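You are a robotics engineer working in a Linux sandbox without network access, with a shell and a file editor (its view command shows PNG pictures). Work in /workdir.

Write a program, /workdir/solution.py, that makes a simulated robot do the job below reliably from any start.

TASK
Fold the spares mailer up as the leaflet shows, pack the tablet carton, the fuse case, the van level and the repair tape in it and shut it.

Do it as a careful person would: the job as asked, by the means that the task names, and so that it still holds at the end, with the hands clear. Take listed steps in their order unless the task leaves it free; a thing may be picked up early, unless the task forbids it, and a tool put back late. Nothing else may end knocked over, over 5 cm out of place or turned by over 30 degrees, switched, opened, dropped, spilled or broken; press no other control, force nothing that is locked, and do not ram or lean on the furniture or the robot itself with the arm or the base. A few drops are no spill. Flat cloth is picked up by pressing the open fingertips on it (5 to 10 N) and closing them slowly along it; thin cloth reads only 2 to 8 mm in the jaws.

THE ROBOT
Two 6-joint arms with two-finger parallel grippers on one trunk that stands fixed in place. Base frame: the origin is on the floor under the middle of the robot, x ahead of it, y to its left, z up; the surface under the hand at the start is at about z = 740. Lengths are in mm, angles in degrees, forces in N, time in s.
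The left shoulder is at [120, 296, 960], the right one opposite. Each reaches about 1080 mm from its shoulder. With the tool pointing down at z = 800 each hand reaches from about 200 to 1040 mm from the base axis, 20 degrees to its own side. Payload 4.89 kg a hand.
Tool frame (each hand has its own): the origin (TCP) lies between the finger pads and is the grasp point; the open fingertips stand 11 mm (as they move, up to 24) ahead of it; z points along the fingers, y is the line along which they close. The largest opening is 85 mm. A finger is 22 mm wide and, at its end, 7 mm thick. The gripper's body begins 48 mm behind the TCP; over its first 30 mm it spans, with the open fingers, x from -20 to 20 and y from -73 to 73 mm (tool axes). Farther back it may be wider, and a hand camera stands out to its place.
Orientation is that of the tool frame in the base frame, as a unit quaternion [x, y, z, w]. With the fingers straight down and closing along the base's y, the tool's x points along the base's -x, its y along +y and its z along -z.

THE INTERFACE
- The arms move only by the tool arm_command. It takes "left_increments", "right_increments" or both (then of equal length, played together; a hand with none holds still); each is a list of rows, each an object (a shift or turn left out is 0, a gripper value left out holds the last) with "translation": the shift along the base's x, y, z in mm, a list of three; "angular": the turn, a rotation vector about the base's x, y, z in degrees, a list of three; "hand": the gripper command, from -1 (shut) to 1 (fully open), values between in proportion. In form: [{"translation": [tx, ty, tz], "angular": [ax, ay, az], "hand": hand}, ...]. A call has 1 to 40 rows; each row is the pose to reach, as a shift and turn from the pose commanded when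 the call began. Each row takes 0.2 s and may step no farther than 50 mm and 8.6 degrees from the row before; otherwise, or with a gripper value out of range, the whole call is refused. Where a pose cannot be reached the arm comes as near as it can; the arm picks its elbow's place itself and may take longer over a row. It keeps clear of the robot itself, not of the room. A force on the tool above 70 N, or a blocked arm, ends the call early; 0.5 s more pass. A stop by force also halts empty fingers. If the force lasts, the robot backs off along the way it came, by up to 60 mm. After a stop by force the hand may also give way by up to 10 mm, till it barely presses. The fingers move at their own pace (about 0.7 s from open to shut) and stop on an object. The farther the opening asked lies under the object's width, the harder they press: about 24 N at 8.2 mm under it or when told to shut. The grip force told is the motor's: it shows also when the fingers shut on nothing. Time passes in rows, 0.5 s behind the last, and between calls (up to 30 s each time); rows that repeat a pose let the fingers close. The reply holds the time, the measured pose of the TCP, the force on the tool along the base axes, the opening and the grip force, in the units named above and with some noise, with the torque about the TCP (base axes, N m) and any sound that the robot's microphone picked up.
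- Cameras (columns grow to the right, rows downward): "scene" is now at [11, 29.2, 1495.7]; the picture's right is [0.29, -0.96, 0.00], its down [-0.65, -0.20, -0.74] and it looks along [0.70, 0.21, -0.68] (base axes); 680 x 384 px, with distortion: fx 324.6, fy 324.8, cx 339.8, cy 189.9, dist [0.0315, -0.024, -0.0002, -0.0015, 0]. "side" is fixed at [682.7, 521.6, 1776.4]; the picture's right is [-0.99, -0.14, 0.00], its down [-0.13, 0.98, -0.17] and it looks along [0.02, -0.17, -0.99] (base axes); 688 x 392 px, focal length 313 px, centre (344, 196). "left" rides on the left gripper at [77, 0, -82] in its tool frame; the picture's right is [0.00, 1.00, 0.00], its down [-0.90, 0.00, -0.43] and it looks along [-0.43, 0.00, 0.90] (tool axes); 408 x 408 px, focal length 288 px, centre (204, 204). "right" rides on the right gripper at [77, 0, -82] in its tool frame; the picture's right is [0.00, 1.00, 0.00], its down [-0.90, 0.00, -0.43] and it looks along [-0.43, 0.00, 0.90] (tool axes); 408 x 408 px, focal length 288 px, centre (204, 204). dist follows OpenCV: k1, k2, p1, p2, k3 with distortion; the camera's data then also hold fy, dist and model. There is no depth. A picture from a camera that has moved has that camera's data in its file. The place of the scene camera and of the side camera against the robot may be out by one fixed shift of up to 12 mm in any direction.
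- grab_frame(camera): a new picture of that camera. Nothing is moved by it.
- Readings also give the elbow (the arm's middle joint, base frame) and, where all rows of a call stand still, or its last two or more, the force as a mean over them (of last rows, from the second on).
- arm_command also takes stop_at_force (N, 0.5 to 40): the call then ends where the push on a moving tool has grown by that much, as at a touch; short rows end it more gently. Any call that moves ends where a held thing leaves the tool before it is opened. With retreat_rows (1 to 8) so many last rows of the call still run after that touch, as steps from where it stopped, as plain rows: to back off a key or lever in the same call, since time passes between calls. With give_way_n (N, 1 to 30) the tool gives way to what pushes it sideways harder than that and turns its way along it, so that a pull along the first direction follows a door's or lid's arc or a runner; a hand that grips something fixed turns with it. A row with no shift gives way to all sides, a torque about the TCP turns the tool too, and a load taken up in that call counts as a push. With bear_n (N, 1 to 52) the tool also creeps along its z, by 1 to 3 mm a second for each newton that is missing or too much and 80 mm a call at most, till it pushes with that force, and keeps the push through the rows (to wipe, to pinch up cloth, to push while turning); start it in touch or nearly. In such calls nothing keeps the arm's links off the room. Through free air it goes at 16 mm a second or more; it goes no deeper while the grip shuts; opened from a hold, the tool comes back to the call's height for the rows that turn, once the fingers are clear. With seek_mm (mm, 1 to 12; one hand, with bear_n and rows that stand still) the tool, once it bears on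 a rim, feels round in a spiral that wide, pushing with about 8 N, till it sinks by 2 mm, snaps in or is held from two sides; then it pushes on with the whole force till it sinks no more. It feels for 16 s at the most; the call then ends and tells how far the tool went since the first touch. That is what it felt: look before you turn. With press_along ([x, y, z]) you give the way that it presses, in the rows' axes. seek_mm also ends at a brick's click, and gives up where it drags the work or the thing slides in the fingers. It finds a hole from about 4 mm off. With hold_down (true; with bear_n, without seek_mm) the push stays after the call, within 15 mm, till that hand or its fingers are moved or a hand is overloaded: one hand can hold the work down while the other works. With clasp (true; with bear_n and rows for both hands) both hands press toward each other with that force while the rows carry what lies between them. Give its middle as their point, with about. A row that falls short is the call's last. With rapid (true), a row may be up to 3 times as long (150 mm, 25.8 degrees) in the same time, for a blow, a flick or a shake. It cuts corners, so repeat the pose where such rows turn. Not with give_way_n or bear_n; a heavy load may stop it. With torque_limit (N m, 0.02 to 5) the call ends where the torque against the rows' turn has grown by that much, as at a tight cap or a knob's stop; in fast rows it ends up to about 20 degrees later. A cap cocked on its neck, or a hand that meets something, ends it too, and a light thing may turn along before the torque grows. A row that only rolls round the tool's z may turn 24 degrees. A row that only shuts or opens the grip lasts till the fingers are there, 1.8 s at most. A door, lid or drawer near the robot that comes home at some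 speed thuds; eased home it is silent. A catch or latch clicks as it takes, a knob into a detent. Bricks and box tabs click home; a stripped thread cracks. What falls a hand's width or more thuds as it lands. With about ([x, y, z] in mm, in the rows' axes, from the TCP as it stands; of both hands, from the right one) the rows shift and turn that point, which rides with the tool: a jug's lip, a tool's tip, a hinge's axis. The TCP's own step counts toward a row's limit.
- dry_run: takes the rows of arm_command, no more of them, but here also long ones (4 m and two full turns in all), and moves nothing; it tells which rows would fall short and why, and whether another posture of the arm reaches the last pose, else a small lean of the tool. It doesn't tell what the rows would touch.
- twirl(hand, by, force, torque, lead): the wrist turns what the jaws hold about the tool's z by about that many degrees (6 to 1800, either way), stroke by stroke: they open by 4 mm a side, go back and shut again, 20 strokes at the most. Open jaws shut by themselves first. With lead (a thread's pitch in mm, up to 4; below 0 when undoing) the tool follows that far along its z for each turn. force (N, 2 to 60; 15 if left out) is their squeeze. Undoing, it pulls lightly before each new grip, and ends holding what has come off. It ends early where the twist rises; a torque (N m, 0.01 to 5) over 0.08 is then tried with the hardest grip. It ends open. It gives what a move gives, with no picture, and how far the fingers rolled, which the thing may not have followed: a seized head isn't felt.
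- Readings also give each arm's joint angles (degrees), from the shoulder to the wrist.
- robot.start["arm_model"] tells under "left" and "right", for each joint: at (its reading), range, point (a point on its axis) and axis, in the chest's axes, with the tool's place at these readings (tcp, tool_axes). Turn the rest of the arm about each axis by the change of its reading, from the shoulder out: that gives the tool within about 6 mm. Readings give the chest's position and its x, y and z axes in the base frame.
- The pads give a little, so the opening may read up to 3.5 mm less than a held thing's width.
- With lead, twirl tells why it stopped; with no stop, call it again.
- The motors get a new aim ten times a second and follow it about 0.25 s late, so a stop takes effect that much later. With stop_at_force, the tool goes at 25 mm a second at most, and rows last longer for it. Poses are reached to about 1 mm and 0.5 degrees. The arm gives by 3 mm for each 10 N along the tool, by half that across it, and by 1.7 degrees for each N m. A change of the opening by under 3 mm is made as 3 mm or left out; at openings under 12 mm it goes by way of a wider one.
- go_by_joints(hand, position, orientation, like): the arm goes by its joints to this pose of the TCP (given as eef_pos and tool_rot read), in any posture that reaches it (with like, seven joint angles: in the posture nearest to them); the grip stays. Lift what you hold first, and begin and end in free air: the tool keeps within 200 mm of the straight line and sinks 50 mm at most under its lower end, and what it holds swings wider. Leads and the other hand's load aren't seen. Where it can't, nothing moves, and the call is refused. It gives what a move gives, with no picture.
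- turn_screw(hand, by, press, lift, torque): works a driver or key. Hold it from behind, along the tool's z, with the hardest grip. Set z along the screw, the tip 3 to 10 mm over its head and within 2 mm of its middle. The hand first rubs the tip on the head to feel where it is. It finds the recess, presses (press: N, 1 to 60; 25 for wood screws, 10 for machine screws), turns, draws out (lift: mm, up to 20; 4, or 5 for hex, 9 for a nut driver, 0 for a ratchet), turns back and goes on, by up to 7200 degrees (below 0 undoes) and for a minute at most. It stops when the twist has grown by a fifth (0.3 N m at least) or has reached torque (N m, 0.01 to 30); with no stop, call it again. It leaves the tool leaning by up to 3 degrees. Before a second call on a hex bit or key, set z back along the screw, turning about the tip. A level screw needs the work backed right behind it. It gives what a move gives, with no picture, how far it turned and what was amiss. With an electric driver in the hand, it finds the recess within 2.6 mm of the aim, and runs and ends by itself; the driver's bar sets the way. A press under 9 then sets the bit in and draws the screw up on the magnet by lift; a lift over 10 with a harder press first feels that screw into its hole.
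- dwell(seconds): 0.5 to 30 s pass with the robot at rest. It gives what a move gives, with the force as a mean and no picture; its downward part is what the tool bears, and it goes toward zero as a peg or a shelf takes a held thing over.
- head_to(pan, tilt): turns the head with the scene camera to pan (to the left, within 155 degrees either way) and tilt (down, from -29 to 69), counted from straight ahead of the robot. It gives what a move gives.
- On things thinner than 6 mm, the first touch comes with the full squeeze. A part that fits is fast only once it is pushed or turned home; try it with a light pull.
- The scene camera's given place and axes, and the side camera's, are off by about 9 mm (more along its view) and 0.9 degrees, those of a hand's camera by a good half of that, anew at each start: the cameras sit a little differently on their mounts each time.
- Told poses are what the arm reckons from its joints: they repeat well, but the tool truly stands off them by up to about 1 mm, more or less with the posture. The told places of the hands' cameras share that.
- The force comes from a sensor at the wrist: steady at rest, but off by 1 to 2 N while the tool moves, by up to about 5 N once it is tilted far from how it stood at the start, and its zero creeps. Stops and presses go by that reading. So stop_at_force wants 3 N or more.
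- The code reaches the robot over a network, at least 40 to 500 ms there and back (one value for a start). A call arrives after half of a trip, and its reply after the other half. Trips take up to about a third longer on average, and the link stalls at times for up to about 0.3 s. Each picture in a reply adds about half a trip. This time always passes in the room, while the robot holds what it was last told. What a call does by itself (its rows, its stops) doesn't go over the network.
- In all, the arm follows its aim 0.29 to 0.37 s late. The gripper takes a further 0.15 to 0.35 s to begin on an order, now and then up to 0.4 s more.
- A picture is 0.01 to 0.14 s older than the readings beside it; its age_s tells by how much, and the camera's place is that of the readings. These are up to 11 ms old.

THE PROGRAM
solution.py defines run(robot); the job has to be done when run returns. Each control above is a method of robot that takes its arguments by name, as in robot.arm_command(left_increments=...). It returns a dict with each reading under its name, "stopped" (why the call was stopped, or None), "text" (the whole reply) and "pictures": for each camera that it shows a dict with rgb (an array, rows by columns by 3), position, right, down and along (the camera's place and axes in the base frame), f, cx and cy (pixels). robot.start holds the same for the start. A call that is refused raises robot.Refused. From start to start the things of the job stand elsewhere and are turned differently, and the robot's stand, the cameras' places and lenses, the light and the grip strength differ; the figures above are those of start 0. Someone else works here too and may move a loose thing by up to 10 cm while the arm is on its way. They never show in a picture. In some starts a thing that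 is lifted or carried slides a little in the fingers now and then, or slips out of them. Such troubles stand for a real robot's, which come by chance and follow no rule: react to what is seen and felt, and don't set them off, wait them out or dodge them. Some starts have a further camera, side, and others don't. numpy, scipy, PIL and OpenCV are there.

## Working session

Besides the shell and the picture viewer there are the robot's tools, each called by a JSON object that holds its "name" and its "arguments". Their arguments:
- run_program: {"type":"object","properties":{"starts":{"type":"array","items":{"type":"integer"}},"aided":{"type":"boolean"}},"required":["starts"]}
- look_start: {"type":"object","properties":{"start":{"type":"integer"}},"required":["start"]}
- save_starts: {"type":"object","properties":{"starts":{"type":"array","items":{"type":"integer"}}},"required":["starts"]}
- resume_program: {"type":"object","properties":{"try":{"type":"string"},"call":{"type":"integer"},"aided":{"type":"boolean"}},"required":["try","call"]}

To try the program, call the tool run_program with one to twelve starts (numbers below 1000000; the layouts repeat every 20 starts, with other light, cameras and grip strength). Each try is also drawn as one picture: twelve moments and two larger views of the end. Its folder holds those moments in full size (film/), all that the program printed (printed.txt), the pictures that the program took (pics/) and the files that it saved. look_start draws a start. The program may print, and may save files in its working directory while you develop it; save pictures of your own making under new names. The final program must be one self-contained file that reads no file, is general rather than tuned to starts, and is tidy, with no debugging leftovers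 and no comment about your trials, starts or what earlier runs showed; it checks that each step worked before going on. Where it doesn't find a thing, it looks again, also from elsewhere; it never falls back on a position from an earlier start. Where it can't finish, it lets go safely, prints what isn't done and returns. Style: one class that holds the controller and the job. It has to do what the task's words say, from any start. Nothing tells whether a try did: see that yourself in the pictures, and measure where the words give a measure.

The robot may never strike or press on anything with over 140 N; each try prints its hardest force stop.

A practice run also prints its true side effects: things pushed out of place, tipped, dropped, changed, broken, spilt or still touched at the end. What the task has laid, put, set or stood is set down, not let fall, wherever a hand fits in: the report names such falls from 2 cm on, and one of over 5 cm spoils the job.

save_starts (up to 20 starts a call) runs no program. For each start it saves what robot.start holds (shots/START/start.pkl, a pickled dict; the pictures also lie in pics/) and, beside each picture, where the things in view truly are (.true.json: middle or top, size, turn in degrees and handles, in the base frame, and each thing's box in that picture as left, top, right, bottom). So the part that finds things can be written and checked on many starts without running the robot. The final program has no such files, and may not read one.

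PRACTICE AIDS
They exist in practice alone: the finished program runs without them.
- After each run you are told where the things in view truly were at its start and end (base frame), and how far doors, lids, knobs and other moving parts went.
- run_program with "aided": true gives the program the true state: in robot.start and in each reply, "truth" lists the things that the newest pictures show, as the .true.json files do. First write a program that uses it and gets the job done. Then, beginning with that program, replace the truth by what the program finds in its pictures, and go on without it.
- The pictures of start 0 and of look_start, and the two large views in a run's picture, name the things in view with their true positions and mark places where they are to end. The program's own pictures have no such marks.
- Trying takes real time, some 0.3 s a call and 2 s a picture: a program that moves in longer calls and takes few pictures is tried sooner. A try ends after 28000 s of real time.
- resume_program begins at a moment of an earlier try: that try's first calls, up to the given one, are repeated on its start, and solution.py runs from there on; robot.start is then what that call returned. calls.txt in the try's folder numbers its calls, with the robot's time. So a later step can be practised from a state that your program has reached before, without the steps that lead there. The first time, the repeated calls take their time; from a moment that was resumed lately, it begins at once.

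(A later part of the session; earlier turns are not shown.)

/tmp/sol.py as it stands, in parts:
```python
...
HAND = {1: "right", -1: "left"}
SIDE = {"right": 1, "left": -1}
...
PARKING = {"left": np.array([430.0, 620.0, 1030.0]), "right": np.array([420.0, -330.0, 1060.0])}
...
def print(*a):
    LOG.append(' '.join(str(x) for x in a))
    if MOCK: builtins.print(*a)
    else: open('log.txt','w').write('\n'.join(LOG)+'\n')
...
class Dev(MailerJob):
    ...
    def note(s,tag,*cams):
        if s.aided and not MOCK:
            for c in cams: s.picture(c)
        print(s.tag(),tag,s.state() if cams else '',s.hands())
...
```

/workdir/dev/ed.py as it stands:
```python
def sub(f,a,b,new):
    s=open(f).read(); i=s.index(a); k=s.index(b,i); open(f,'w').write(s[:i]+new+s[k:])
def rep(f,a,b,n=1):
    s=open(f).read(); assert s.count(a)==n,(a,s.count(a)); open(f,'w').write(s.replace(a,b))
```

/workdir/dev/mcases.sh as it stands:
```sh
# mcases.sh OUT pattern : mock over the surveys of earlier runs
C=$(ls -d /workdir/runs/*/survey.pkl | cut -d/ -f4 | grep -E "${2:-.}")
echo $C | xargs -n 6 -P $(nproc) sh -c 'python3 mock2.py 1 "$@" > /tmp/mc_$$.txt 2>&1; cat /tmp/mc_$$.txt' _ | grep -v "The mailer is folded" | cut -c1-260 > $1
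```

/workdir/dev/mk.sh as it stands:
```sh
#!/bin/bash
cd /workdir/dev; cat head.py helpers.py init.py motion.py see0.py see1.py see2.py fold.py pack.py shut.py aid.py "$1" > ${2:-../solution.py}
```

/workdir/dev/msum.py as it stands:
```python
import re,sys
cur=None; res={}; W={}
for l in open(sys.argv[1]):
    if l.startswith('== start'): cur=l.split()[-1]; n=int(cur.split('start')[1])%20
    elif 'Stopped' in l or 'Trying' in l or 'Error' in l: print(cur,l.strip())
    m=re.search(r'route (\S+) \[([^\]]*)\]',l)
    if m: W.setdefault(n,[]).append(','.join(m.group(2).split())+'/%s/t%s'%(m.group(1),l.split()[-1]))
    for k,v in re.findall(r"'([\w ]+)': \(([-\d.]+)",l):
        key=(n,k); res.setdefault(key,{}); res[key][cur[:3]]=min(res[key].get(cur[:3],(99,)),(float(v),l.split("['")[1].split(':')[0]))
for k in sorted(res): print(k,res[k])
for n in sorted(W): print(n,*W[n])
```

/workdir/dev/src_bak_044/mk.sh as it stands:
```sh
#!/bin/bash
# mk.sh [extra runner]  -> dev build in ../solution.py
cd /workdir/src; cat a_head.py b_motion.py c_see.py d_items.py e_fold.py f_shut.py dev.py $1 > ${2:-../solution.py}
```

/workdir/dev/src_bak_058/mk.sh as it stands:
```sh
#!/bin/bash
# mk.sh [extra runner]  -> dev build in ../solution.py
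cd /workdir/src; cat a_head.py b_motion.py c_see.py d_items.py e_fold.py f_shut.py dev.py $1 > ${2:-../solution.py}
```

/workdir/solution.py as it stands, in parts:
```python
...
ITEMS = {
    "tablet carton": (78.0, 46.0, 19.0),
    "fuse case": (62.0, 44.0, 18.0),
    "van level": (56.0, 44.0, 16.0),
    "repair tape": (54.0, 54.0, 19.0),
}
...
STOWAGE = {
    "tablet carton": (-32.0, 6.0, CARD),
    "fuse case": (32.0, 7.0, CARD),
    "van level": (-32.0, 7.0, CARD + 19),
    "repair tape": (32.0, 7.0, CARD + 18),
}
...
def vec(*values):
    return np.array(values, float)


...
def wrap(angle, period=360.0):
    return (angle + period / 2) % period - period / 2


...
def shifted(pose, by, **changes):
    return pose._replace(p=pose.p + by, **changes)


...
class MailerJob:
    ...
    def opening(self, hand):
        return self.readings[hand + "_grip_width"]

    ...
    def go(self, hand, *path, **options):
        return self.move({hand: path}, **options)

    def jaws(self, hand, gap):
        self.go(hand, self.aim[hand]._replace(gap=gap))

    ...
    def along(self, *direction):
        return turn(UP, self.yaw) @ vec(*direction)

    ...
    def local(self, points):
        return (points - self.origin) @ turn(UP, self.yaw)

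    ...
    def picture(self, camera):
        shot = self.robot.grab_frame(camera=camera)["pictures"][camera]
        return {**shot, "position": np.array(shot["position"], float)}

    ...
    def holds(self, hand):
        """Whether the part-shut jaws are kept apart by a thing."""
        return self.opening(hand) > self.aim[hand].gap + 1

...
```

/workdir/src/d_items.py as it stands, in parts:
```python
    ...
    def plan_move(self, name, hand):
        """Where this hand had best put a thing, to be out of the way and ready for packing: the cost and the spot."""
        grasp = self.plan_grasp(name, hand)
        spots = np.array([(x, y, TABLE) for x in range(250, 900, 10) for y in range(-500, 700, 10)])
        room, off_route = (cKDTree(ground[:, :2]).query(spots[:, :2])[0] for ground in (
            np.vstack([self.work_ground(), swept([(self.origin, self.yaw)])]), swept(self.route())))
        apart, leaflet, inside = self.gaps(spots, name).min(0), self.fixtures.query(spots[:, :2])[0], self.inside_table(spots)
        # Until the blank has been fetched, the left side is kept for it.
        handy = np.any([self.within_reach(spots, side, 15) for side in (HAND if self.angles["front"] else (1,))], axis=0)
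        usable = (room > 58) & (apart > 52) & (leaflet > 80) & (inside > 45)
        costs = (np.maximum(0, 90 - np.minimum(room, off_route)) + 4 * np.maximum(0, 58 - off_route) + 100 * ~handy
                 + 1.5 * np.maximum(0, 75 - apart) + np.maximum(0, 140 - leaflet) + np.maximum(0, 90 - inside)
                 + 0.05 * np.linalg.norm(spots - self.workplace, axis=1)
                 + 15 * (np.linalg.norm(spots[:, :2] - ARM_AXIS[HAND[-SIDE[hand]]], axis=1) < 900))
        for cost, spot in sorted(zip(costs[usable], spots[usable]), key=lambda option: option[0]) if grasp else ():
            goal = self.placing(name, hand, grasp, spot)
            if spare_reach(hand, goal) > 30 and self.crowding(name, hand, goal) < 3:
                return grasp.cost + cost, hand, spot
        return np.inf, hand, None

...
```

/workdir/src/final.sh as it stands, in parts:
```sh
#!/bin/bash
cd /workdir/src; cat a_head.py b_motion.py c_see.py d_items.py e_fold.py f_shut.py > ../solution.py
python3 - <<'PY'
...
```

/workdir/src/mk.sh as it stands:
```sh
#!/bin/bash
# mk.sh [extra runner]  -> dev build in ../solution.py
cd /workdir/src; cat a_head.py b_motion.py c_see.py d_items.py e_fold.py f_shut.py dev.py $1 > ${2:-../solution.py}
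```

```bash
cd /workdir/src; PYTHONPATH=../dev python3 - <<'E'
from ed import *
rep('d_items.py','''        usable = (room > 58) & (apart > 52) & (leaflet > 80) & (inside > 45)
''','''        other = HAND[-SIDE[hand]]
        short_of_other = SIDE[hand] * (PARKING[other][1] - spots[:, 1]) > 125
        usable = (room > 58) & (apart > 52) & (leaflet > 80) & (inside > 45) & short_of_other
''',1)
rep('d_items.py','ARM_AXIS[HAND[-SIDE[hand]]], axis=1) < 900))','ARM_AXIS[other], axis=1) < 900))',1)
E
cd ../dev; P=$(ls -d ../runs/*/survey.pkl | cut -d/ -f3 | awk -Fstart '{n=$2%20; if(n==4||n==6||n==9) printf "%s|",$0}'); bash mcases.sh /tmp/after2.txt "${P}zzz"; python3 msum.py /tmp/after2.txt; grep "route" /tmp/after2.txt
```

```text
(4, 'left BODY') {'024': (9.4, 'haul'), '028': (12.5, 'haul'), '031': (12.5, 'haul'), '044': (9.4, 'haul'), '052': (6.7, 'haul')}
(4, 'right leaflet') {'024': (13.7, 'fold_ear'), '028': (4.7, 'fold_ear'), '031': (4.7, 'fold_ear'), '044': (13.7, 'fold_ear'), '060': (10.3, 'crease_wing')}
(4, 'right trunk') {'060': (99,)}
(4, 'right wall') {'024': (8.9, 'travel'), '060': (10.9, 'travel')}
(9, 'left trunk') {'044': (88.7, 'set_down')}
(9, 'right item') {'024': (9.4, 'fold_ear'), '025': (8.4, 'fold_ear'), '052': (9.4, 'fold_ear')}
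(9, 'right leaflet') {'024': (8.0, 'pick'), '025': (8.0, 'pick'), '032': (8.0, 'pick'), '044': (7.5, 'haul'), '052': (8.0, 'pick'), '060': (8.0, 'pick')}
(9, 'right wall') {'024': (13.1, 'travel'), '032': (11.3, 'travel'), '060': (11.5, 'travel')}
4 440,100/34/t756 440,90/35/t756 440,90/35/t756 440,100/34/t757 440,110/38/t753 460,100/39/t789
6 520,90/54/t824 520,80/54/t826 520,80/54/t826 520,100/54/t826 520,90/54/t826 520,70/51/t824
9 520,90/36/t801 520,80/38/t802 520,100/44/t801 520,80/99/t834 520,90/36/t788 520,100/44/t802
   vl l0/c0->[270 -30], slide -82,-0 clear 22, route 34 [440 100], tc l43/c49->[800 190], fc l37/c37->[740 -60] | t 756
   vl l0/c0->[310  70], rt l0/c0->[320 -50], slide -80,0 clear 69, route 54 [520  90], drag l tc, tc r22/c58->[810 -80], fc l43/c73->[880 190] | t 824
   tc l12/c18->[280  70], vl l0/c0->[300 -50], rt l0/c0->[ 390 -120], twist 39 clear 158, slide -28,0 clear 169, route 36 [520  90], fc r43/c229->[880 190] | t 801
   tc l12/c18->[310  60], vl l0/c0->[320 -60], rt l0/c0->[ 400 -140], twist 39 clear 158, slide -32,-0 clear 170, route 38 [520  80], fc r43/c254->[880 180] | t 802
   vl l0/c0->[260 -10], slide -82,-0 clear 22, route 35 [440  90], tc l43/c49->[800 190], fc l37/c37->[740 -70] | t 756
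   vl l0/c0->[310  60], rt l0/c0->[320 -60], slide -79,-0 clear 68, route 54 [520  80], drag l tc, tc r22/c58->[820 -80], fc l43/c73->[880 180] | t 826
   vl l0/c0->[260 -10], slide -82,-0 clear 22, route 35 [440  90], tc l43/c49->[800 190], fc l37/c37->[740 -70] | t 756
   vl l0/c0->[310  60], rt l0/c0->[320 -60], slide -79,-0 clear 68, route 54 [520  80], drag l tc, tc r22/c58->[820 -80], fc l43/c73->[880 180] | t 826
   tc l12/c18->[310  80], vl l0/c0->[320 -40], rt l0/c0->[ 390 -120], twist 39 clear 158, slide -30,-0 clear 169, route 44 [520 100], fc r43/c297->[890 200] | t 801
   vl l0/c0->[270 -30], slide -71,-0 clear 19, route 34 [440 100], tc l43/c49->[830 180], fc l37/c37->[730 -70] | t 757
   vl l0/c0->[310  80], rt l0/c0->[320 -40], slide -81,-0 clear 68, route 54 [520 100], drag l tc, tc r22/c66->[820 -70], fc l43/c73->[890 200] | t 826
   tc l12/c18->[260 -20], vl r0/c0->[ 530 -350], rt l0/c0->[ 360 -200], twist 39 clear 158, slide -27,0 clear 169, route 99 [520  80], rt l0/c0->[880 180], fc r43/c229->[810 -80], pack fc r14/c21, pack vl r20/c15 | t 834
   vl l0/c0->[270 -30], slide -83,-0 clear 20, route 38 [440 110], tc r30/c36->[790 -10], fc l37/c37->[850 190] | t 753
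   vl l0/c0->[310  70], rt l0/c0->[320 -50], slide -88,0 clear 70, route 54 [520  90], drag l tc, tc r22/c73->[820 -70], fc l43/c73->[880 190] | t 826
   tc l12/c18->[290 -40], vl l0/c0->[280  70], rt l0/c0->[ 390 -120], twist 39 clear 158, slide -27,-0 clear 169, route 36 [520  90], fc r43/c268->[810 -80], pack fc r14/c36 | t 788
   vl l0/c0->[270 -30], rt l0/c0->[270  80], slide -84,-0 clear 22, route 39 [460 100], tc l43/c49->[830 190], fc l37/c37->[750 -70] | t 789
   vl l0/c0->[310  50], rt l0/c0->[320 -60], slide -65,-0 clear 62, route 51 [520  70], drag l tc, tc r22/c58->[840 -80], fc l43/c73->[880 170] | t 824
   tc l12/c18->[310  80], vl l0/c0->[320 -40], rt l0/c0->[ 390 -120], twist 39 clear 158, slide -33,-0 clear 170, route 44 [520 100], fc r43/c322->[890 200] | t 802
```

```bash
cd /workdir/src; cat > /tmp/drop_runner.py <<'E'

def run(robot):
    rng=np.random.default_rng(int(robot.start['pictures']['scene']['rgb'].astype(int).sum()))
    names=list(ITEMS); plan={names[rng.integers(2)]:rng.uniform(0,95),names[2+rng.integers(2)]:rng.uniform(0,95)}
    class J(Dev):
        def set_down(j,name,hand,goal,play,*way):
            if play==7 and name in plan and j.holds(hand):
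                back=plan.pop(name); here=j.aim[hand]
                j.go(hand,shifted(here,j.along(SIDE[hand]*back,0,0),pace=35.0)); j.jaws(hand,j.opening(hand)+6); j.jaws(hand,here.gap); j.go(hand,here)
                j.picture('scene'); j.picture(hand); t=j.robot.tr[name]
                print('DROP',name,'at x %.0f'%(STOWAGE[name][0]+SIDE[hand]*back),'->',j.local(vec(*t['centre'])),'yaw',round(wrap(t['yaw']-j.yaw-90,180)),'tilt',t['tilt'])
            super().set_down(name,hand,goal,play,*way)
    j=J(robot); j.run(); j.note('end','scene')
E
./mk.sh /tmp/drop_runner.py; python3 -c "import ast;ast.parse(open('/workdir/solution.py').read())"
```

```text
(no output)
```

{"name": "run_program", "arguments": {"starts": [244,246,249,236,237,238,239,240,241,242,243,245], "aided": true}}

```text
start 244: the program ran to its end; ended at 807 s after 403 calls; force stops 6, the hardest at 92 N; side effects: spares tablets was dropped, not set down; tablet carton was let fall 7 cm into its place; picture: runs/061_start244/film.png
truly, at the start (base frame, mm): spares mailer middle [779.0, 151.0, 741.0], turned -173.0 degrees; tablet carton middle [1025.0, -16.0, 749.0], turned 1.0 degrees; spares mailer inside top [779.0, 147.0, 743.0], turned -173.0 degrees; fuse case middle [1059.0, 198.0, 749.0], turned 129.0 degrees; van level middle [467.0, 126.0, 748.0], turned -37.0 degrees; repair tape middle [583.0, -121.0, 749.0], turned -21.0 degrees; spares mailer front wall middle [768.0, 236.0, 741.0], turned to 0.0 degrees (shut 90.0, open 0.0); spares mailer right front ear middle [649.0, 220.0, 741.0], turned to -0.0 degrees (shut 90.0, open 0.0); leaflet middle [740.0, -310.0, 873.0], turned -178.0 degrees; spares mailer left front ear middle [887.0, 250.0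, 741.0], turned to -0.0 degrees (shut 90.0, open 0.0); spares mailer right outer wall middle [652.0, 136.0, 741.0], turned to -0.0 degrees (shut 90.0, open 0.0); spares mailer right wall top middle [620.0, 132.0, 741.0], turned to 0.0 degrees (shut 90.0, open 0.0); spares mailer right inner wall middle [588.0, 128.0, 741.0], turned to 0.0 degrees (shut 90.0, open 0.0); spares mailer left outer wall middle [905.0, 167.0, 741.0], turned to -0.0 degrees (shut 90.0, open 0.0); spares mailer right lid wing middle [692.0, -31.0, 741.0], turned to 0.0 degrees (shut 90.0, open 0.0); spares mailer right back ear middle [670.0, 53.0, 741.0], turned to 0.0 degrees (shut 90.0, open 0.0)
truly, at the end (base frame, mm): spares mailer middle [464.0, 52.0, 741.0], turned -88.0 degrees; tablet carton middle [452.0, 117.0, 752.0], turned 3.0 degrees; spares mailer inside top [468.0, 52.0, 743.0], turned -88.0 degrees; fuse case middle [471.0, 21.0, 752.0], turned -179.0 degrees; van level middle [468.0, 78.0, 761.0], turned -177.0 degrees; repair tape middle [583.0, -121.0, 749.0], turned -21.0 degrees; spares mailer right lid wing middle [524.0, -54.0, 855.0], turned to -0.2 degrees (shut 90.0, open 0.0); spares mailer right wall top middle [467.0, -43.0, 800.0], turned to 81.4 degrees (shut 90.0, open 0.0); leaflet middle [741.0, -313.0, 873.0], turned -177.0 degrees; spares mailer right outer wall middle [467.0, -46.0, 771.0], turned to 89.6 degrees (shut 90.0, open 0.0); spares mailer right front ear middle [435.0, -44.0, 769.0], turned to 89.5 degrees (shut 90.0, open 0.0); spares mailer right inner wall middle [467.0, -39.0, 772.0], turned to 97.9 degrees (shut 90.0, open 0.0); spares mailer tuck flap middle [523.0, 54.0, 935.0], turned to 0.2 degrees (shut 90.0, open 0.0); spares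 mailer right back ear middle [498.0, -42.0, 769.0], turned to 89.5 degrees (shut 90.0, open 0.0); spares mailer lid middle [521.0, 54.0, 854.0], turned to -2.2 degrees (shut 90.0, open 0.0)
truly, parts that move: spares mailer front wall turns from 90 (shut) to 0 (open) degrees: 0 at the start, 0 to 139.7 on the way, 89.5 at the end; spares mailer right front ear turns from 90 (shut) to 0 (open) degrees: -0 at the start, -7 to 166.5 on the way, 89.5 at the end; spares mailer left front ear turns from 90 (shut) to 0 (open) degrees: -0 at the start, -7 to 164.4 on the way, 89.5 at the end; spares mailer right outer wall turns from 90 (shut) to 0 (open) degrees: -0 at the start, -0 to 90.3 on the way, 89.6 at the end; spares mailer right wall top turns from 90 (shut) to 0 (open) degrees: 0 at the start, 0 to 91.2 on the way, 81.4 at the end; spares mailer right inner wall turns from 90 (shut) to 0 (open) degrees: 0 at the start, 0 to 110 on the way, 97.9 at the end; spares mailer left outer wall turns from 90 (shut) to 0 (open) degrees: -0 at the start, -0 to 90 on the way, 89.6 at the end; spares mailer right lid wing turns from 90 (shut) to 0 (open) degrees: 0 at the start, -1.5 to 1.1 on the way, -0.2 at the end

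start 246: the program ran to its end; ended at 1040 s after 471 calls; force stops 0; side effects: spares tablets was dropped, not set down; tablet carton was let fall 7 cm into its place; picture: runs/061_start246/film.png
truly, at the start (base frame, mm): spares mailer middle [793.0, 153.0, 741.0], turned -172.0 degrees; tablet carton middle [1019.0, -23.0, 749.0], turned -120.0 degrees; spares mailer inside top [794.0, 149.0, 743.0], turned -172.0 degrees; fuse case middle [1080.0, 147.0, 749.0], turned -123.0 degrees; van level middle [421.0, -6.0, 748.0], turned -75.0 degrees; repair tape middle [610.0, -25.0, 749.0], turned 78.0 degrees; spares mailer right front ear middle [663.0, 220.0, 741.0], turned to -0.0 degrees (shut 90.0, open 0.0); spares mailer front wall middle [782.0, 238.0, 741.0], turned to 0.0 degrees (shut 90.0, open 0.0); spares mailer right lid wing middle [709.0, -30.0, 741.0], turned to 0.0 degrees (shut 90.0, open 0.0); spares mailer left front ear middle [900.0, 253.0, 741.0], turned to -0.0 degrees (shut 90.0, open 0.0); spares mailer right back ear middle [686.0, 54.0, 741.0], turned to 0.0 degrees (shut 90.0, open 0.0); spares mailer right outer wall middle [667.0, 136.0, 741.0], turned to -0.0 degrees (shut 90.0, open 0.0); spares mailer right wall top middle [635.0, 132.0, 741.0], turned to 0.0 degrees (shut 90.0, open 0.0); spares mailer right inner wall middle [603.0, 127.0, 741.0], turned to 0.0 degrees (shut 90.0, open 0.0); spares mailer tuck flap middle [827.0, -94.0, 741.0], turned to -0.0 degrees (shut 90.0, open 0.0); spares mailer lid middle [816.0, -15.0, 741.0], turned to -0.0 degrees (shut 90.0, open 0.0)
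truly, at the end (base frame, mm): spares mailer middle [530.0, 110.0, 741.0], turned -91.0 degrees; tablet carton middle [525.0, 108.0, 752.0], turned 180.0 degrees; spares mailer inside top [534.0, 109.0, 743.0], turned -91.0 degrees; fuse case middle [819.0, 239.0, 749.0], turned -104.0 degrees; van level middle [312.0, 68.0, 748.0], turned -55.0 degrees; repair tape middle [321.0, -51.0, 749.0], turned 56.0 degrees; spares mailer right lid wing middle [586.0, 1.0, 855.0], turned to -0.4 degrees (shut 90.0, open 0.0); spares mailer right wall top middle [529.0, 14.0, 800.0], turned to 81.5 degrees (shut 90.0, open 0.0)
truly, parts that move: spares mailer right front ear turns from 90 (shut) to 0 (open) degrees: -0 at the start, -6.7 to 162.6 on the way, 89.5 at the end; spares mailer front wall turns from 90 (shut) to 0 (open) degrees: 0 at the start, 0 to 139.5 on the way, 89.4 at the end; spares mailer right lid wing turns from 90 (shut) to 0 (open) degrees: 0 at the start, -0.4 to 1 on the way, -0.4 at the end; spares mailer left front ear turns from 90 (shut) to 0 (open) degrees: -0 at the start, -6.7 to 164.5 on the way, 89.5 at the end; spares mailer right back ear turns from 90 (shut) to 0 (open) degrees: 0 at the start, 0 to 158.9 on the way, 89.5 at the end; spares mailer right outer wall turns from 90 (shut) to 0 (open) degrees: -0 at the start, -0 to 90.3 on the way, 89.6 at the end; spares mailer right wall top turns from 90 (shut) to 0 (open) degrees: 0 at the start, 0 to 91.6 on the way, 81.5 at the end; spares mailer right inner wall turns from 90 (shut) to 0 (open) degrees: 0 at the start, 0 to 108.9 on the way, 97.7 at the end

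start 249: the program ran to its end; ended at 948 s after 504 calls; force stops 0; side effects: spares fuses was dropped, not set down; fuse case was let fall 6 cm into its place; repair tape was let fall 4 cm into its place; picture: runs/061_start249/film.png
truly, at the start (base frame, mm): spares mailer middle [775.0, 133.0, 741.0], turned 156.0 degrees; tablet carton middle [1004.0, 180.0, 749.0], turned -24.0 degrees; spares mailer inside top [773.0, 129.0, 743.0], turned 156.0 degrees; fuse case middle [1061.0, -79.0, 749.0], turned -175.0 degrees; van level middle [503.0, 43.0, 748.0], turned 131.0 degrees; repair tape middle [486.0, -49.0, 749.0], turned 37.0 degrees; leaflet middle [881.0, -301.0, 873.0], turned -178.0 degrees; spares mailer tuck flap middle [673.0, -95.0, 741.0], turned to -0.0 degrees (shut 90.0, open 0.0); spares mailer left lid wing middle [804.0, -67.0, 741.0], turned to 0.0 degrees (shut 90.0, open 0.0); spares mailer right front ear middle [699.0, 259.0, 741.0], turned to -0.0 degrees (shut 90.0, open 0.0); spares mailer lid middle [706.0, -22.0, 741.0], turned to -0.0 degrees (shut 90.0, open 0.0); spares mailer right inner wall middle [599.0, 211.0, 741.0], turned to 0.0 degrees (shut 90.0, open 0.0); spares mailer right wall top middle [628.0, 198.0, 741.0], turned to 0.0 degrees (shut 90.0, open 0.0); spares mailer right outer wall middle [658.0, 185.0, 741.0], turned to -0.0 degrees (shut 90.0, open 0.0); spares mailer right lid wing middle [606.0, 21.0, 741.0], turned to 0.0 degrees (shut 90.0, open 0.0); spares mailer front wall middle [809.0, 211.0, 741.0], turned to 0.0 degrees (shut 90.0, open 0.0)
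truly, at the end (base frame, mm): spares mailer middle [507.0, 63.0, 741.0], turned -92.0 degrees; tablet carton middle [520.0, 96.0, 752.0], turned 178.0 degrees; spares mailer inside top [511.0, 63.0, 743.0], turned -92.0 degrees; fuse case middle [512.0, 42.0, 765.0], turned 167.0 degrees; van level middle [522.0, 94.0, 770.0], turned -2.0 degrees; repair tape middle [499.0, 15.0, 769.0], turned -22.0 degrees; spares mailer right wall top middle [503.0, -32.0, 800.0], turned to 81.3 degrees (shut 90.0, open 0.0); spares mailer right front ear middle [471.0, -31.0, 770.0], turned to 89.5 degrees (shut 90.0, open 0.0); spares mailer right outer wall middle [503.0, -36.0, 771.0], turned to 89.6 degrees (shut 90.0, open 0.0); spares mailer right inner wall middle [503.0, -29.0, 772.0], turned to 97.9 degrees (shut 90.0, open 0.0); spares mailer right lid wing middle [504.0, -22.0, 776.0], turned to 94.5 degrees (shut 90.0, open 0.0); spares mailer right back ear middle [534.0, -33.0, 769.0], turned to 89.5 degrees (shut 90.0, open 0.0)
truly, parts that move: spares mailer tuck flap turns from 90 (shut) to 0 (open) degrees: -0 at the start, -0 to 133.2 on the way, 88.6 at the end; spares mailer left lid wing turns from 90 (shut) to 0 (open) degrees: 0 at the start, -0.3 to 159.6 on the way, 89 at the end; spares mailer right front ear turns from 90 (shut) to 0 (open) degrees: -0 at the start, -8.5 to 163.1 on the way, 89.5 at the end; spares mailer lid turns from 90 (shut) to 0 (open) degrees: -0 at the start, -0.9 to 91.2 on the way, 90.9 at the end; spares mailer right inner wall turns from 90 (shut) to 0 (open) degrees: 0 at the start, 0 to 109.5 on the way, 97.9 at the end; spares mailer right wall top turns from 90 (shut) to 0 (open) degrees: 0 at the start, 0 to 94.3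 on the way, 81.3 at the end; spares mailer right outer wall turns from 90 (shut) to 0 (open) degrees: -0 at the start, -0 to 90.3 on the way, 89.6 at the end; spares mailer right lid wing turns from 90 (shut) to 0 (open) degrees: 0 at the start, -0.3 to 163.4 on the way, 94.5 at the end

start 236: the program ran to its end; ended at 786 s after 455 calls; force stops 0; side effects: spares fuses on the floor; spares fuses was dropped, not set down; picture: runs/061_start236/film.png
truly, at the start (base frame, mm): spares mailer middle [801.0, 374.0, 741.0], turned -124.0 degrees; tablet carton middle [1091.0, 482.0, 749.0], turned 138.0 degrees; spares mailer inside top [804.0, 372.0, 743.0], turned -124.0 degrees; fuse case middle [1001.0, 438.0, 749.0], turned 145.0 degrees; van level middle [554.0, 102.0, 748.0], turned 16.0 degrees; repair tape middle [698.0, 98.0, 749.0], turned -28.0 degrees; spares mailer front wall middle [730.0, 422.0, 741.0], turned to 0.0 degrees (shut 90.0, open 0.0); spares mailer right front ear middle [664.0, 322.0, 741.0], turned to -0.0 degrees (shut 90.0, open 0.0); spares mailer right inner wall middle [694.0, 215.0, 741.0], turned to 0.0 degrees (shut 90.0, open 0.0); spares mailer left front ear middle [798.0, 521.0, 741.0], turned to -0.0 degrees (shut 90.0, open 0.0); spares mailer right wall top middle [711.0, 242.0, 741.0], turned to 0.0 degrees (shut 90.0, open 0.0); spares mailer right outer wall middle [729.0, 269.0, 741.0], turned to -0.0 degrees (shut 90.0, open 0.0); spares mailer left outer wall middle [872.0, 480.0, 741.0], turned to -0.0 degrees (shut 90.0, open 0.0); spares mailer right back ear middle [804.0, 228.0, 741.0], turned to 0.0 degrees (shut 90.0, open 0.0); spares mailer left wall top middle [890.0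, 507.0, 741.0], turned to 0.0 degrees (shut 90.0, open 0.0)
truly, at the end (base frame, mm): spares mailer middle [507.0, 27.0, 741.0], turned -90.0 degrees; tablet carton middle [515.0, 59.0, 752.0], turned 180.0 degrees; spares mailer inside top [511.0, 27.0, 743.0], turned -90.0 degrees; fuse case middle [259.0, -174.0, 9.0], turned 98.0 degrees; van level middle [792.0, -160.0, 748.0], turned 20.0 degrees; repair tape middle [771.0, -270.0, 749.0], turned -55.0 degrees; spares mailer right lid wing middle [563.0, -82.0, 855.0], turned to 1.0 degrees (shut 90.0, open 0.0); spares mailer right wall top middle [506.0, -68.0, 800.0], turned to 80.8 degrees (shut 90.0, open 0.0); spares mailer right front ear middle [474.0, -68.0, 770.0], turned to 89.5 degrees (shut 90.0, open 0.0); spares mailer right outer wall middle [506.0, -72.0, 771.0], turned to 89.6 degrees (shut 90.0, open 0.0); spares mailer right inner wall middle [506.0, -64.0, 772.0], turned to 98.4 degrees (shut 90.0, open 0.0); spares mailer tuck flap middle [565.0, 26.0, 935.0], turned to 0.2 degrees (shut 90.0, open 0.0); spares mailer right back ear middle [538.0, -68.0, 769.0], turned to 89.5 degrees (shut 90.0, open 0.0); spares mailer lid middle [564.0, 26.0, 854.0], turned to -0.1 degrees (shut 90.0, open 0.0)
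truly, parts that move: spares mailer front wall turns from 90 (shut) to 0 (open) degrees: 0 at the start, 0 to 139.5 on the way, 89.2 at the end; spares mailer right front ear turns from 90 (shut) to 0 (open) degrees: -0 at the start, -6.7 to 162.1 on the way, 89.5 at the end; spares mailer right inner wall turns from 90 (shut) to 0 (open) degrees: 0 at the start, 0 to 109.5 on the way, 98.4 at the end; spares mailer left front ear turns from 90 (shut) to 0 (open) degrees: -0 at the start, -6.7 to 163.7 on the way, 89.5 at the end; spares mailer right wall top turns from 90 (shut) to 0 (open) degrees: 0 at the start, 0 to 89.8 on the way, 80.8 at the end; spares mailer right outer wall turns from 90 (shut) to 0 (open) degrees: -0 at the start, -0 to 90.3 on the way, 89.6 at the end; spares mailer left outer wall turns from 90 (shut) to 0 (open) degrees: -0 at the start, -0 to 89.9 on the way, 89.6 at the end; spares mailer right back ear turns from 90 (shut) to 0 (open) degrees: 0 at the start, 0 to 159.4 on the way, 89.5 at the end

start 237: the program ran to its end; ended at 785 s after 429 calls; force stops 0; side effects: spares tablets was dropped, not set down; tablet carton was let fall 7 cm into its place; picture: runs/061_start237/film.png
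truly, at the start (base frame, mm): spares mailer middle [769.0, 400.0, 741.0], turned -130.0 degrees; tablet carton middle [1057.0, 529.0, 749.0], turned -178.0 degrees; spares mailer inside top [772.0, 398.0, 743.0], turned -130.0 degrees; fuse case middle [998.0, 443.0, 749.0], turned -21.0 degrees; van level middle [627.0, 31.0, 748.0], turned 151.0 degrees; repair tape middle [529.0, 146.0, 749.0], turned 33.0 degrees; spares mailer right front ear middle [627.0, 362.0, 741.0], turned to -0.0 degrees (shut 90.0, open 0.0); spares mailer right inner wall middle [645.0, 253.0, 741.0], turned to 0.0 degrees (shut 90.0, open 0.0); spares mailer right wall top middle [666.0, 278.0, 741.0], turned to 0.0 degrees (shut 90.0, open 0.0); spares mailer front wall middle [703.0, 455.0, 741.0], turned to 0.0 degrees (shut 90.0, open 0.0); spares mailer right outer wall middle [687.0, 302.0, 741.0], turned to -0.0 degrees (shut 90.0, open 0.0); spares mailer right back ear middle [756.0, 254.0, 741.0], turned to 0.0 degrees (shut 90.0, open 0.0); spares mailer right lid wing middle [830.0, 208.0, 741.0], turned to 0.0 degrees (shut 90.0, open 0.0)
truly, at the end (base frame, mm): 
truly, parts that move: spares mailer right front ear turns from 90 (shut) to 0 (open) degrees: -0 at the start, -7.4 to 163.2 on the way, 89.5 at the end; spares mailer right inner wall turns from 90 (shut) to 0 (open) degrees: 0 at the start, 0 to 109.6 on the way, 97.6 at the end; spares mailer right wall top turns from 90 (shut) to 0 (open) degrees: 0 at the start, 0 to 91.8 on the way, 81.6 at the end; spares mailer front wall turns from 90 (shut) to 0 (open) degrees: 0 at the start, 0 to 139.9 on the way, 89.1 at the end; spares mailer right outer wall turns from 90 (shut) to 0 (open) degrees: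 -0 at the start, -0 to 90.3 on the way, 89.6 at the end; spares mailer right back ear turns from 90 (shut) to 0 (open) degrees: 0 at the start, 0 to 157.9 on the way, 89.5 at the end; spares mailer right lid wing turns from 90 (shut) to 0 (open) degrees: 0 at the start, 0 to 1.1 on the way, 1 at the end; spares mailer back wall turns from 90 (shut) to 0 (open) degrees: -0 at the start, -0 to 89.7 on the way, 89.5 at the end

start 238: the program ran to its end; ended at 1094 s after 509 calls; force stops 0; side effects: spares level was dropped, not set down; van level was let fall 6 cm into its place; picture: runs/061_start238/film.png
truly, at the start (base frame, mm): spares mailer middle [741.0, 289.0, 741.0], turned -162.0 degrees; tablet carton middle [1091.0, 542.0, 749.0], turned 160.0 degrees; spares mailer inside top [742.0, 285.0, 743.0], turned -162.0 degrees; fuse case middle [975.0, 464.0, 749.0], turned -152.0 degrees; van level middle [549.0, 110.0, 748.0], turned 58.0 degrees; repair tape middle [659.0, -9.0, 749.0], turned -1.0 degrees; spares mailer right front ear middle [601.0, 333.0, 741.0], turned to -0.0 degrees (shut 90.0, open 0.0); spares mailer right lid wing middle [689.0, 93.0, 741.0], turned to 0.0 degrees (shut 90.0, open 0.0); spares mailer right inner wall middle [558.0, 231.0, 741.0], turned to 0.0 degrees (shut 90.0, open 0.0); spares mailer right wall top middle [589.0, 240.0, 741.0], turned to 0.0 degrees (shut 90.0, open 0.0); spares mailer right back ear middle [652.0, 172.0, 741.0], turned to 0.0 degrees (shut 90.0, open 0.0); spares mailer right outer wall middle [619.0, 250.0, 741.0], turned to -0.0 degrees (shut 90.0, open 0.0); spares mailer front wall middle [715.0, 370.0, 741.0], turned to 0.0 degrees (shut 90.0, open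 0.0); spares mailer tuck flap middle [817.0, 51.0, 741.0], turned to -0.0 degrees (shut 90.0, open 0.0); spares mailer lid middle [792.0, 127.0, 741.0], turned to -0.0 degrees (shut 90.0, open 0.0)
truly, at the end (base frame, mm): spares mailer middle [380.0, 84.0, 741.0], turned -91.0 degrees; tablet carton middle [394.0, 150.0, 752.0], turned 179.0 degrees; spares mailer inside top [384.0, 84.0, 743.0], turned -91.0 degrees; fuse case middle [393.0, 39.0, 752.0], turned 176.0 degrees; van level middle [395.0, 104.0, 751.0], turned 0.0 degrees; repair tape middle [396.0, 50.0, 770.0], turned -36.0 degrees; spares mailer right wall top middle [378.0, -11.0, 800.0], turned to 81.9 degrees (shut 90.0, open 0.0); spares mailer right lid wing middle [375.0, -2.0, 790.0], turned to 92.6 degrees (shut 90.0, open 0.0); spares mailer right outer wall middle [378.0, -15.0, 771.0], turned to 89.6 degrees (shut 90.0, open 0.0); spares mailer right back ear middle [409.0, -12.0, 769.0], turned to 89.5 degrees (shut 90.0, open 0.0); spares mailer right inner wall middle [378.0, -8.0, 772.0], turned to 97.3 degrees (shut 90.0, open 0.0); spares mailer right front ear middle [347.0, -11.0, 769.0], turned to 89.5 degrees (shut 90.0, open 0.0)
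truly, parts that move: spares mailer right front ear turns from 90 (shut) to 0 (open) degrees: -0 at the start, -7.4 to 161.3 on the way, 89.5 at the end; spares mailer right lid wing turns from 90 (shut) to 0 (open) degrees: 0 at the start, -0.2 to 160.7 on the way, 92.6 at the end; spares mailer right inner wall turns from 90 (shut) to 0 (open) degrees: 0 at the start, 0 to 109.8 on the way, 97.3 at the end; spares mailer right wall top turns from 90 (shut) to 0 (open) degrees: 0 at the start, 0 to 91.7 on the way, 81.9 at the end; spares mailer right back ear turns from 90 (shut) to 0 (open) degrees: 0 at the start, 0 to 161.9 on the way, 89.5 at the end; spares mailer right outer wall turns from 90 (shut) to 0 (open) degrees: -0 at the start, -0 to 90.3 on the way, 89.6 at the end; spares mailer front wall turns from 90 (shut) to 0 (open) degrees: 0 at the start, 0 to 139.9 on the way, 89.9 at the end; spares mailer tuck flap turns from 90 (shut) to 0 (open) degrees: -0 at the start, -0 to 151.8 on the way, 100.3 at the end

start 239: the program ran to its end; ended at 743 s after 428 calls; force stops 0; side effects: spares tablets was dropped, not set down; tablet carton was let fall 6 cm into its place; picture: runs/061_start239/film.png
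truly, at the start (base frame, mm): spares mailer middle [714.0, 356.0, 741.0], turned -106.0 degrees; tablet carton middle [1063.0, 533.0, 749.0], turned -140.0 degrees; spares mailer inside top [718.0, 355.0, 743.0], turned -106.0 degrees; fuse case middle [1020.0, 414.0, 749.0], turned -99.0 degrees; van level middle [682.0, 41.0, 748.0], turned -113.0 degrees; repair tape middle [790.0, 48.0, 749.0], turned -45.0 degrees; spares mailer front wall middle [632.0, 379.0, 741.0], turned to 0.0 degrees (shut 90.0, open 0.0); spares mailer right inner wall middle [662.0, 171.0, 741.0], turned to 0.0 degrees (shut 90.0, open 0.0); spares mailer right front ear middle [600.0, 263.0, 741.0], turned to -0.0 degrees (shut 90.0, open 0.0); spares mailer left front ear middle [666.0, 494.0, 741.0], turned to -0.0 degrees (shut 90.0, open 0.0); spares mailer right wall top middle [670.0, 202.0, 741.0], turned to 0.0 degrees (shut 90.0, open 0.0); spares mailer right outer wall middle [679.0, 233.0, 741.0], turned to -0.0 degrees (shut 90.0, open 0.0); spares mailer right back ear middle [762.0, 217.0, 741.0], turned to 0.0 degrees (shut 90.0, open 0.0)
truly, at the end (base frame, mm): spares mailer middle [487.0, 60.0, 741.0], turned -90.0 degrees; tablet carton middle [478.0, 105.0, 752.0], turned -180.0 degrees; spares mailer inside top [491.0, 60.0, 743.0], turned -90.0 degrees; fuse case middle [671.0, -169.0, 749.0], turned -135.0 degrees; van level middle [741.0, -240.0, 748.0], turned -165.0 degrees; repair tape middle [779.0, -331.0, 749.0], turned -70.0 degrees; spares mailer right lid wing middle [544.0, -48.0, 855.0], turned to 0.1 degrees (shut 90.0, open 0.0); spares mailer right wall top middle [487.0, -36.0, 800.0], turned to 79.8 degrees (shut 90.0, open 0.0);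 spares mailer right front ear middle [455.0, -36.0, 770.0], turned to 89.5 degrees (shut 90.0, open 0.0); spares mailer right outer wall middle [487.0, -39.0, 771.0], turned to 89.6 degrees (shut 90.0, open 0.0); spares mailer right inner wall middle [487.0, -32.0, 772.0], turned to 99.4 degrees (shut 90.0, open 0.0); spares mailer right back ear middle [519.0, -35.0, 769.0], turned to 89.5 degrees (shut 90.0, open 0.0); spares mailer tuck flap middle [545.0, 60.0, 935.0], turned to 0.2 degrees (shut 90.0, open 0.0)
truly, parts that move: spares mailer front wall turns from 90 (shut) to 0 (open) degrees: 0 at the start, 0 to 140 on the way, 89.1 at the end; spares mailer right inner wall turns from 90 (shut) to 0 (open) degrees: 0 at the start, 0 to 109.8 on the way, 99.4 at the end; spares mailer right front ear turns from 90 (shut) to 0 (open) degrees: -0 at the start, -7.5 to 162.4 on the way, 89.5 at the end; spares mailer left front ear turns from 90 (shut) to 0 (open) degrees: -0 at the start, -7.5 to 161.2 on the way, 89.5 at the end; spares mailer right wall top turns from 90 (shut) to 0 (open) degrees: 0 at the start, 0 to 92 on the way, 79.8 at the end; spares mailer right outer wall turns from 90 (shut) to 0 (open) degrees: -0 at the start, -0 to 90.3 on the way, 89.6 at the end; spares mailer right back ear turns from 90 (shut) to 0 (open) degrees: 0 at the start, 0 to 161.9 on the way, 89.5 at the end; spares mailer right lid wing turns from 90 (shut) to 0 (open) degrees: 0 at the start, 0 to 1.1 on the way, 0.1 at the end

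start 240: the program ran to its end; ended at 806 s after 445 calls; force stops 0; side effects: spares tablets was dropped, not set down; tablet carton was let fall 5 cm into its place; picture: runs/061_start240/film.png
truly, at the start (base frame, mm): spares mailer middle [752.0, 404.0, 741.0], turned -103.0 degrees; tablet carton middle [1111.0, 372.0, 749.0], turned -134.0 degrees; spares mailer inside top [756.0, 403.0, 743.0], turned -103.0 degrees; fuse case middle [925.0, 605.0, 749.0], turned 14.0 degrees; van level middle [775.0, 108.0, 748.0], turned 84.0 degrees; repair tape middle [590.0, 99.0, 749.0], turned 19.0 degrees; spares mailer right inner wall middle [707.0, 217.0, 741.0], turned to 0.0 degrees (shut 90.0, open 0.0); spares mailer right wall top middle [715.0, 248.0, 741.0], turned to 0.0 degrees (shut 90.0, open 0.0); spares mailer front wall middle [669.0, 423.0, 741.0], turned to 0.0 degrees (shut 90.0, open 0.0)
truly, at the end (base frame, mm): spares mailer middle [498.0, 47.0, 741.0], turned -90.0 degrees; tablet carton middle [490.0, 73.0, 752.0], turned -180.0 degrees; spares mailer inside top [502.0, 47.0, 743.0], turned -90.0 degrees; fuse case middle [790.0, 221.0, 749.0], turned -15.0 degrees; van level middle [742.0, -170.0, 748.0], turned 20.0 degrees; repair tape middle [690.0, -270.0, 749.0], turned -12.0 degrees; spares mailer right lid wing middle [557.0, -61.0, 855.0], turned to -0.3 degrees (shut 90.0, open 0.0); spares mailer right wall top middle [498.0, -48.0, 800.0], turned to 82.1 degrees (shut 90.0, open 0.0); spares mailer right front ear middle [466.0, -49.0, 770.0], turned to 89.5 degrees (shut 90.0, open 0.0); spares mailer right outer wall middle [498.0, -52.0, 771.0], turned to 89.6 degrees (shut 90.0, open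 0.0); spares mailer right inner wall middle [498.0, -45.0, 772.0], turned to 97.1 degrees (shut 90.0, open 0.0); spares mailer right back ear middle [530.0, -48.0, 769.0], turned to 89.5 degrees (shut 90.0, open 0.0); spares mailer tuck flap middle [559.0, 47.0, 935.0], turned to 0.1 degrees (shut 90.0, open 0.0)
truly, parts that move: spares mailer right inner wall turns from 90 (shut) to 0 (open) degrees: 0 at the start, 0 to 109.6 on the way, 97.1 at the end; spares mailer right wall top turns from 90 (shut) to 0 (open) degrees: 0 at the start, 0 to 90 on the way, 82.1 at the end; spares mailer front wall turns from 90 (shut) to 0 (open) degrees: 0 at the start, 0 to 139.1 on the way, 89.1 at the end; spares mailer left front ear turns from 90 (shut) to 0 (open) degrees: -0 at the start, -6.3 to 161.6 on the way, 89.5 at the end; spares mailer right front ear turns from 90 (shut) to 0 (open) degrees: -0 at the start, -6.3 to 160 on the way, 89.5 at the end; spares mailer right outer wall turns from 90 (shut) to 0 (open) degrees: -0 at the start, -0.1 to 90.3 on the way, 89.6 at the end; spares mailer right back ear turns from 90 (shut) to 0 (open) degrees: 0 at the start, 0 to 161.3 on the way, 89.5 at the end; spares mailer right lid wing turns from 90 (shut) to 0 (open) degrees: 0 at the start, -0.3 to 1.1 on the way, -0.3 at the end

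start 241: the program ran to its end; ended at 909 s after 420 calls; force stops 0; side effects: spares tablets was dropped, not set down; tablet carton was let fall 6 cm into its place; picture: runs/061_start241/film.png
truly, at the start (base frame, mm): spares mailer middle [755.0, 407.0, 741.0], turned -130.0 degrees; tablet carton middle [1003.0, 647.0, 749.0], turned 34.0 degrees; spares mailer inside top [758.0, 405.0, 743.0], turned -130.0 degrees; fuse case middle [1089.0, 455.0, 749.0], turned 41.0 degrees; van level middle [657.0, 154.0, 748.0], turned 85.0 degrees; repair tape middle [651.0, 16.0, 749.0], turned -153.0 degrees; spares mailer right front ear middle [613.0, 371.0, 741.0], turned to -0.0 degrees (shut 90.0, open 0.0); spares mailer right inner wall middle [631.0, 261.0, 741.0], turned to 0.0 degrees (shut 90.0, open 0.0); spares mailer front wall middle [690.0, 463.0, 741.0], turned to 0.0 degrees (shut 90.0, open 0.0); spares mailer right wall top middle [651.0, 286.0, 741.0], turned to 0.0 degrees (shut 90.0, open 0.0); spares mailer right back ear middle [741.0, 262.0, 741.0], turned to 0.0 degrees (shut 90.0, open 0.0); spares mailer right outer wall middle [672.0, 310.0, 741.0], turned to -0.0 degrees (shut 90.0, open 0.0)
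truly, at the end (base frame, mm): spares mailer middle [449.0, 51.0, 741.0], turned -90.0 degrees; tablet carton middle [439.0, 199.0, 749.0], turned 0.0 degrees; spares mailer inside top [453.0, 51.0, 743.0], turned -90.0 degrees; fuse case middle [631.0, 280.0, 749.0], turned -14.0 degrees; van level middle [711.0, -210.0, 748.0], turned 18.0 degrees; repair tape middle [719.0, -310.0, 749.0], turned 180.0 degrees; spares mailer right lid wing middle [507.0, -57.0, 855.0], turned to 0.3 degrees (shut 90.0, open 0.0); spares mailer right wall top middle [449.0, -45.0, 800.0], turned to 81.8 degrees (shut 90.0, open 0.0); spares mailer right outer wall middle [449.0, -48.0, 771.0], turned to 89.6 degrees (shut 90.0, open 0.0); spares mailer right front ear middle [417.0, -45.0, 770.0], turned to 89.5 degrees (shut 90.0, open 0.0); spares mailer right inner wall middle [449.0, -41.0, 772.0], turned to 97.4 degrees (shut 90.0, open 0.0); spares mailer tuck flap middle [507.0, 51.0, 935.0], turned to 0.2 degrees (shut 90.0, open 0.0); spares mailer right back ear middle [481.0, -44.0, 769.0], turned to 89.5 degrees (shut 90.0, open 0.0); spares mailer lid middle [506.0, 51.0, 854.0], turned to -0.1 degrees (shut 90.0, open 0.0)
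truly, parts that move: spares mailer right front ear turns from 90 (shut) to 0 (open) degrees: -0 at the start, -6.7 to 160.5 on the way, 89.5 at the end; spares mailer right inner wall turns from 90 (shut) to 0 (open) degrees: 0 at the start, 0 to 110.2 on the way, 97.4 at the end; spares mailer front wall turns from 90 (shut) to 0 (open) degrees: 0 at the start, 0 to 139.5 on the way, 89.1 at the end; spares mailer right wall top turns from 90 (shut) to 0 (open) degrees: 0 at the start, 0 to 89.5 on the way, 81.8 at the end; spares mailer right back ear turns from 90 (shut) to 0 (open) degrees: 0 at the start, 0 to 162.5 on the way, 89.5 at the end; spares mailer right outer wall turns from 90 (shut) to 0 (open) degrees: -0 at the start, -0 to 90.3 on the way, 89.6 at the end; spares mailer left front ear turns from 90 (shut) to 0 (open) degrees: -0 at the start, -6.7 to 162.5 on the way, 89.5 at the end; spares mailer right lid wing turns from 90 (shut) to 0 (open) degrees: 0 at the start, 0 to 1.1 on the way, 0.3 at the end

start 242: the program ran to its end; ended at 1063 s after 475 calls; force stops 0; side effects: spares tablets was dropped, not set down; tablet carton was let fall 5 cm into its place; picture: runs/061_start242/film.png
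truly, at the start (base frame, mm): spares mailer middle [722.0, 390.0, 741.0], turned -141.0 degrees; tablet carton middle [1099.0, 363.0, 749.0], turned -91.0 degrees; spares mailer inside top [725.0, 387.0, 743.0], turned -141.0 degrees; fuse case middle [1061.0, 462.0, 749.0], turned 27.0 degrees; van level middle [583.0, 65.0, 748.0], turned 17.0 degrees; repair tape middle [775.0, 46.0, 749.0], turned -178.0 degrees; spares mailer right front ear middle [576.0, 379.0, 741.0], turned to -0.0 degrees (shut 90.0, open 0.0); spares mailer front wall middle [668.0, 456.0, 741.0], turned to 0.0 degrees (shut 90.0, open 0.0); spares mailer right wall top middle [598.0, 288.0, 741.0], turned to 0.0 degrees (shut 90.0, open 0.0); spares mailer right outer wall middle [623.0, 309.0, 741.0], turned to -0.0 degrees (shut 90.0, open 0.0); spares mailer right inner wall middle [574.0, 268.0, 741.0], turned to 0.0 degrees (shut 90.0, open 0.0); spares mailer right lid wing middle [746.0, 189.0, 741.0], turned to 0.0 degrees (shut 90.0, open 0.0); spares mailer right back ear middle [683.0, 249.0, 741.0], turned to 0.0 degrees (shut 90.0, open 0.0); spares mailer left front ear middle [761.0, 531.0, 741.0], turned to -0.0 degrees (shut 90.0, open 0.0)
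truly, at the end (base frame, mm): spares mailer middle [515.0, 32.0, 741.0], turned -89.0 degrees; tablet carton middle [505.0, 73.0, 752.0], turned 1.0 degrees; spares mailer inside top [519.0, 32.0, 743.0], turned -89.0 degrees; fuse case middle [521.0, -2.0, 752.0], turned 0.0 degrees; van level middle [523.0, 64.0, 770.0], turned 0.0 degrees; repair tape middle [524.0, -1.0, 770.0], turned 179.0 degrees; spares mailer right wall top middle [516.0, -64.0, 800.0], turned to 83.2 degrees (shut 90.0, open 0.0); spares mailer right front ear middle [484.0, -64.0, 770.0], turned to 89.5 degrees (shut 90.0, open 0.0); spares mailer right outer wall middle [516.0, -67.0, 771.0], turned to 89.6 degrees (shut 90.0, open 0.0); spares mailer right inner wall middle [516.0, -60.0, 772.0], turned to 96.1 degrees (shut 90.0, open 0.0); spares mailer right lid wing middle [516.0, -54.0, 776.0], turned to 93.1 degrees (shut 90.0, open 0.0); spares mailer right back ear middle [547.0, -63.0, 769.0], turned to 89.5 degrees (shut 90.0, open 0.0)
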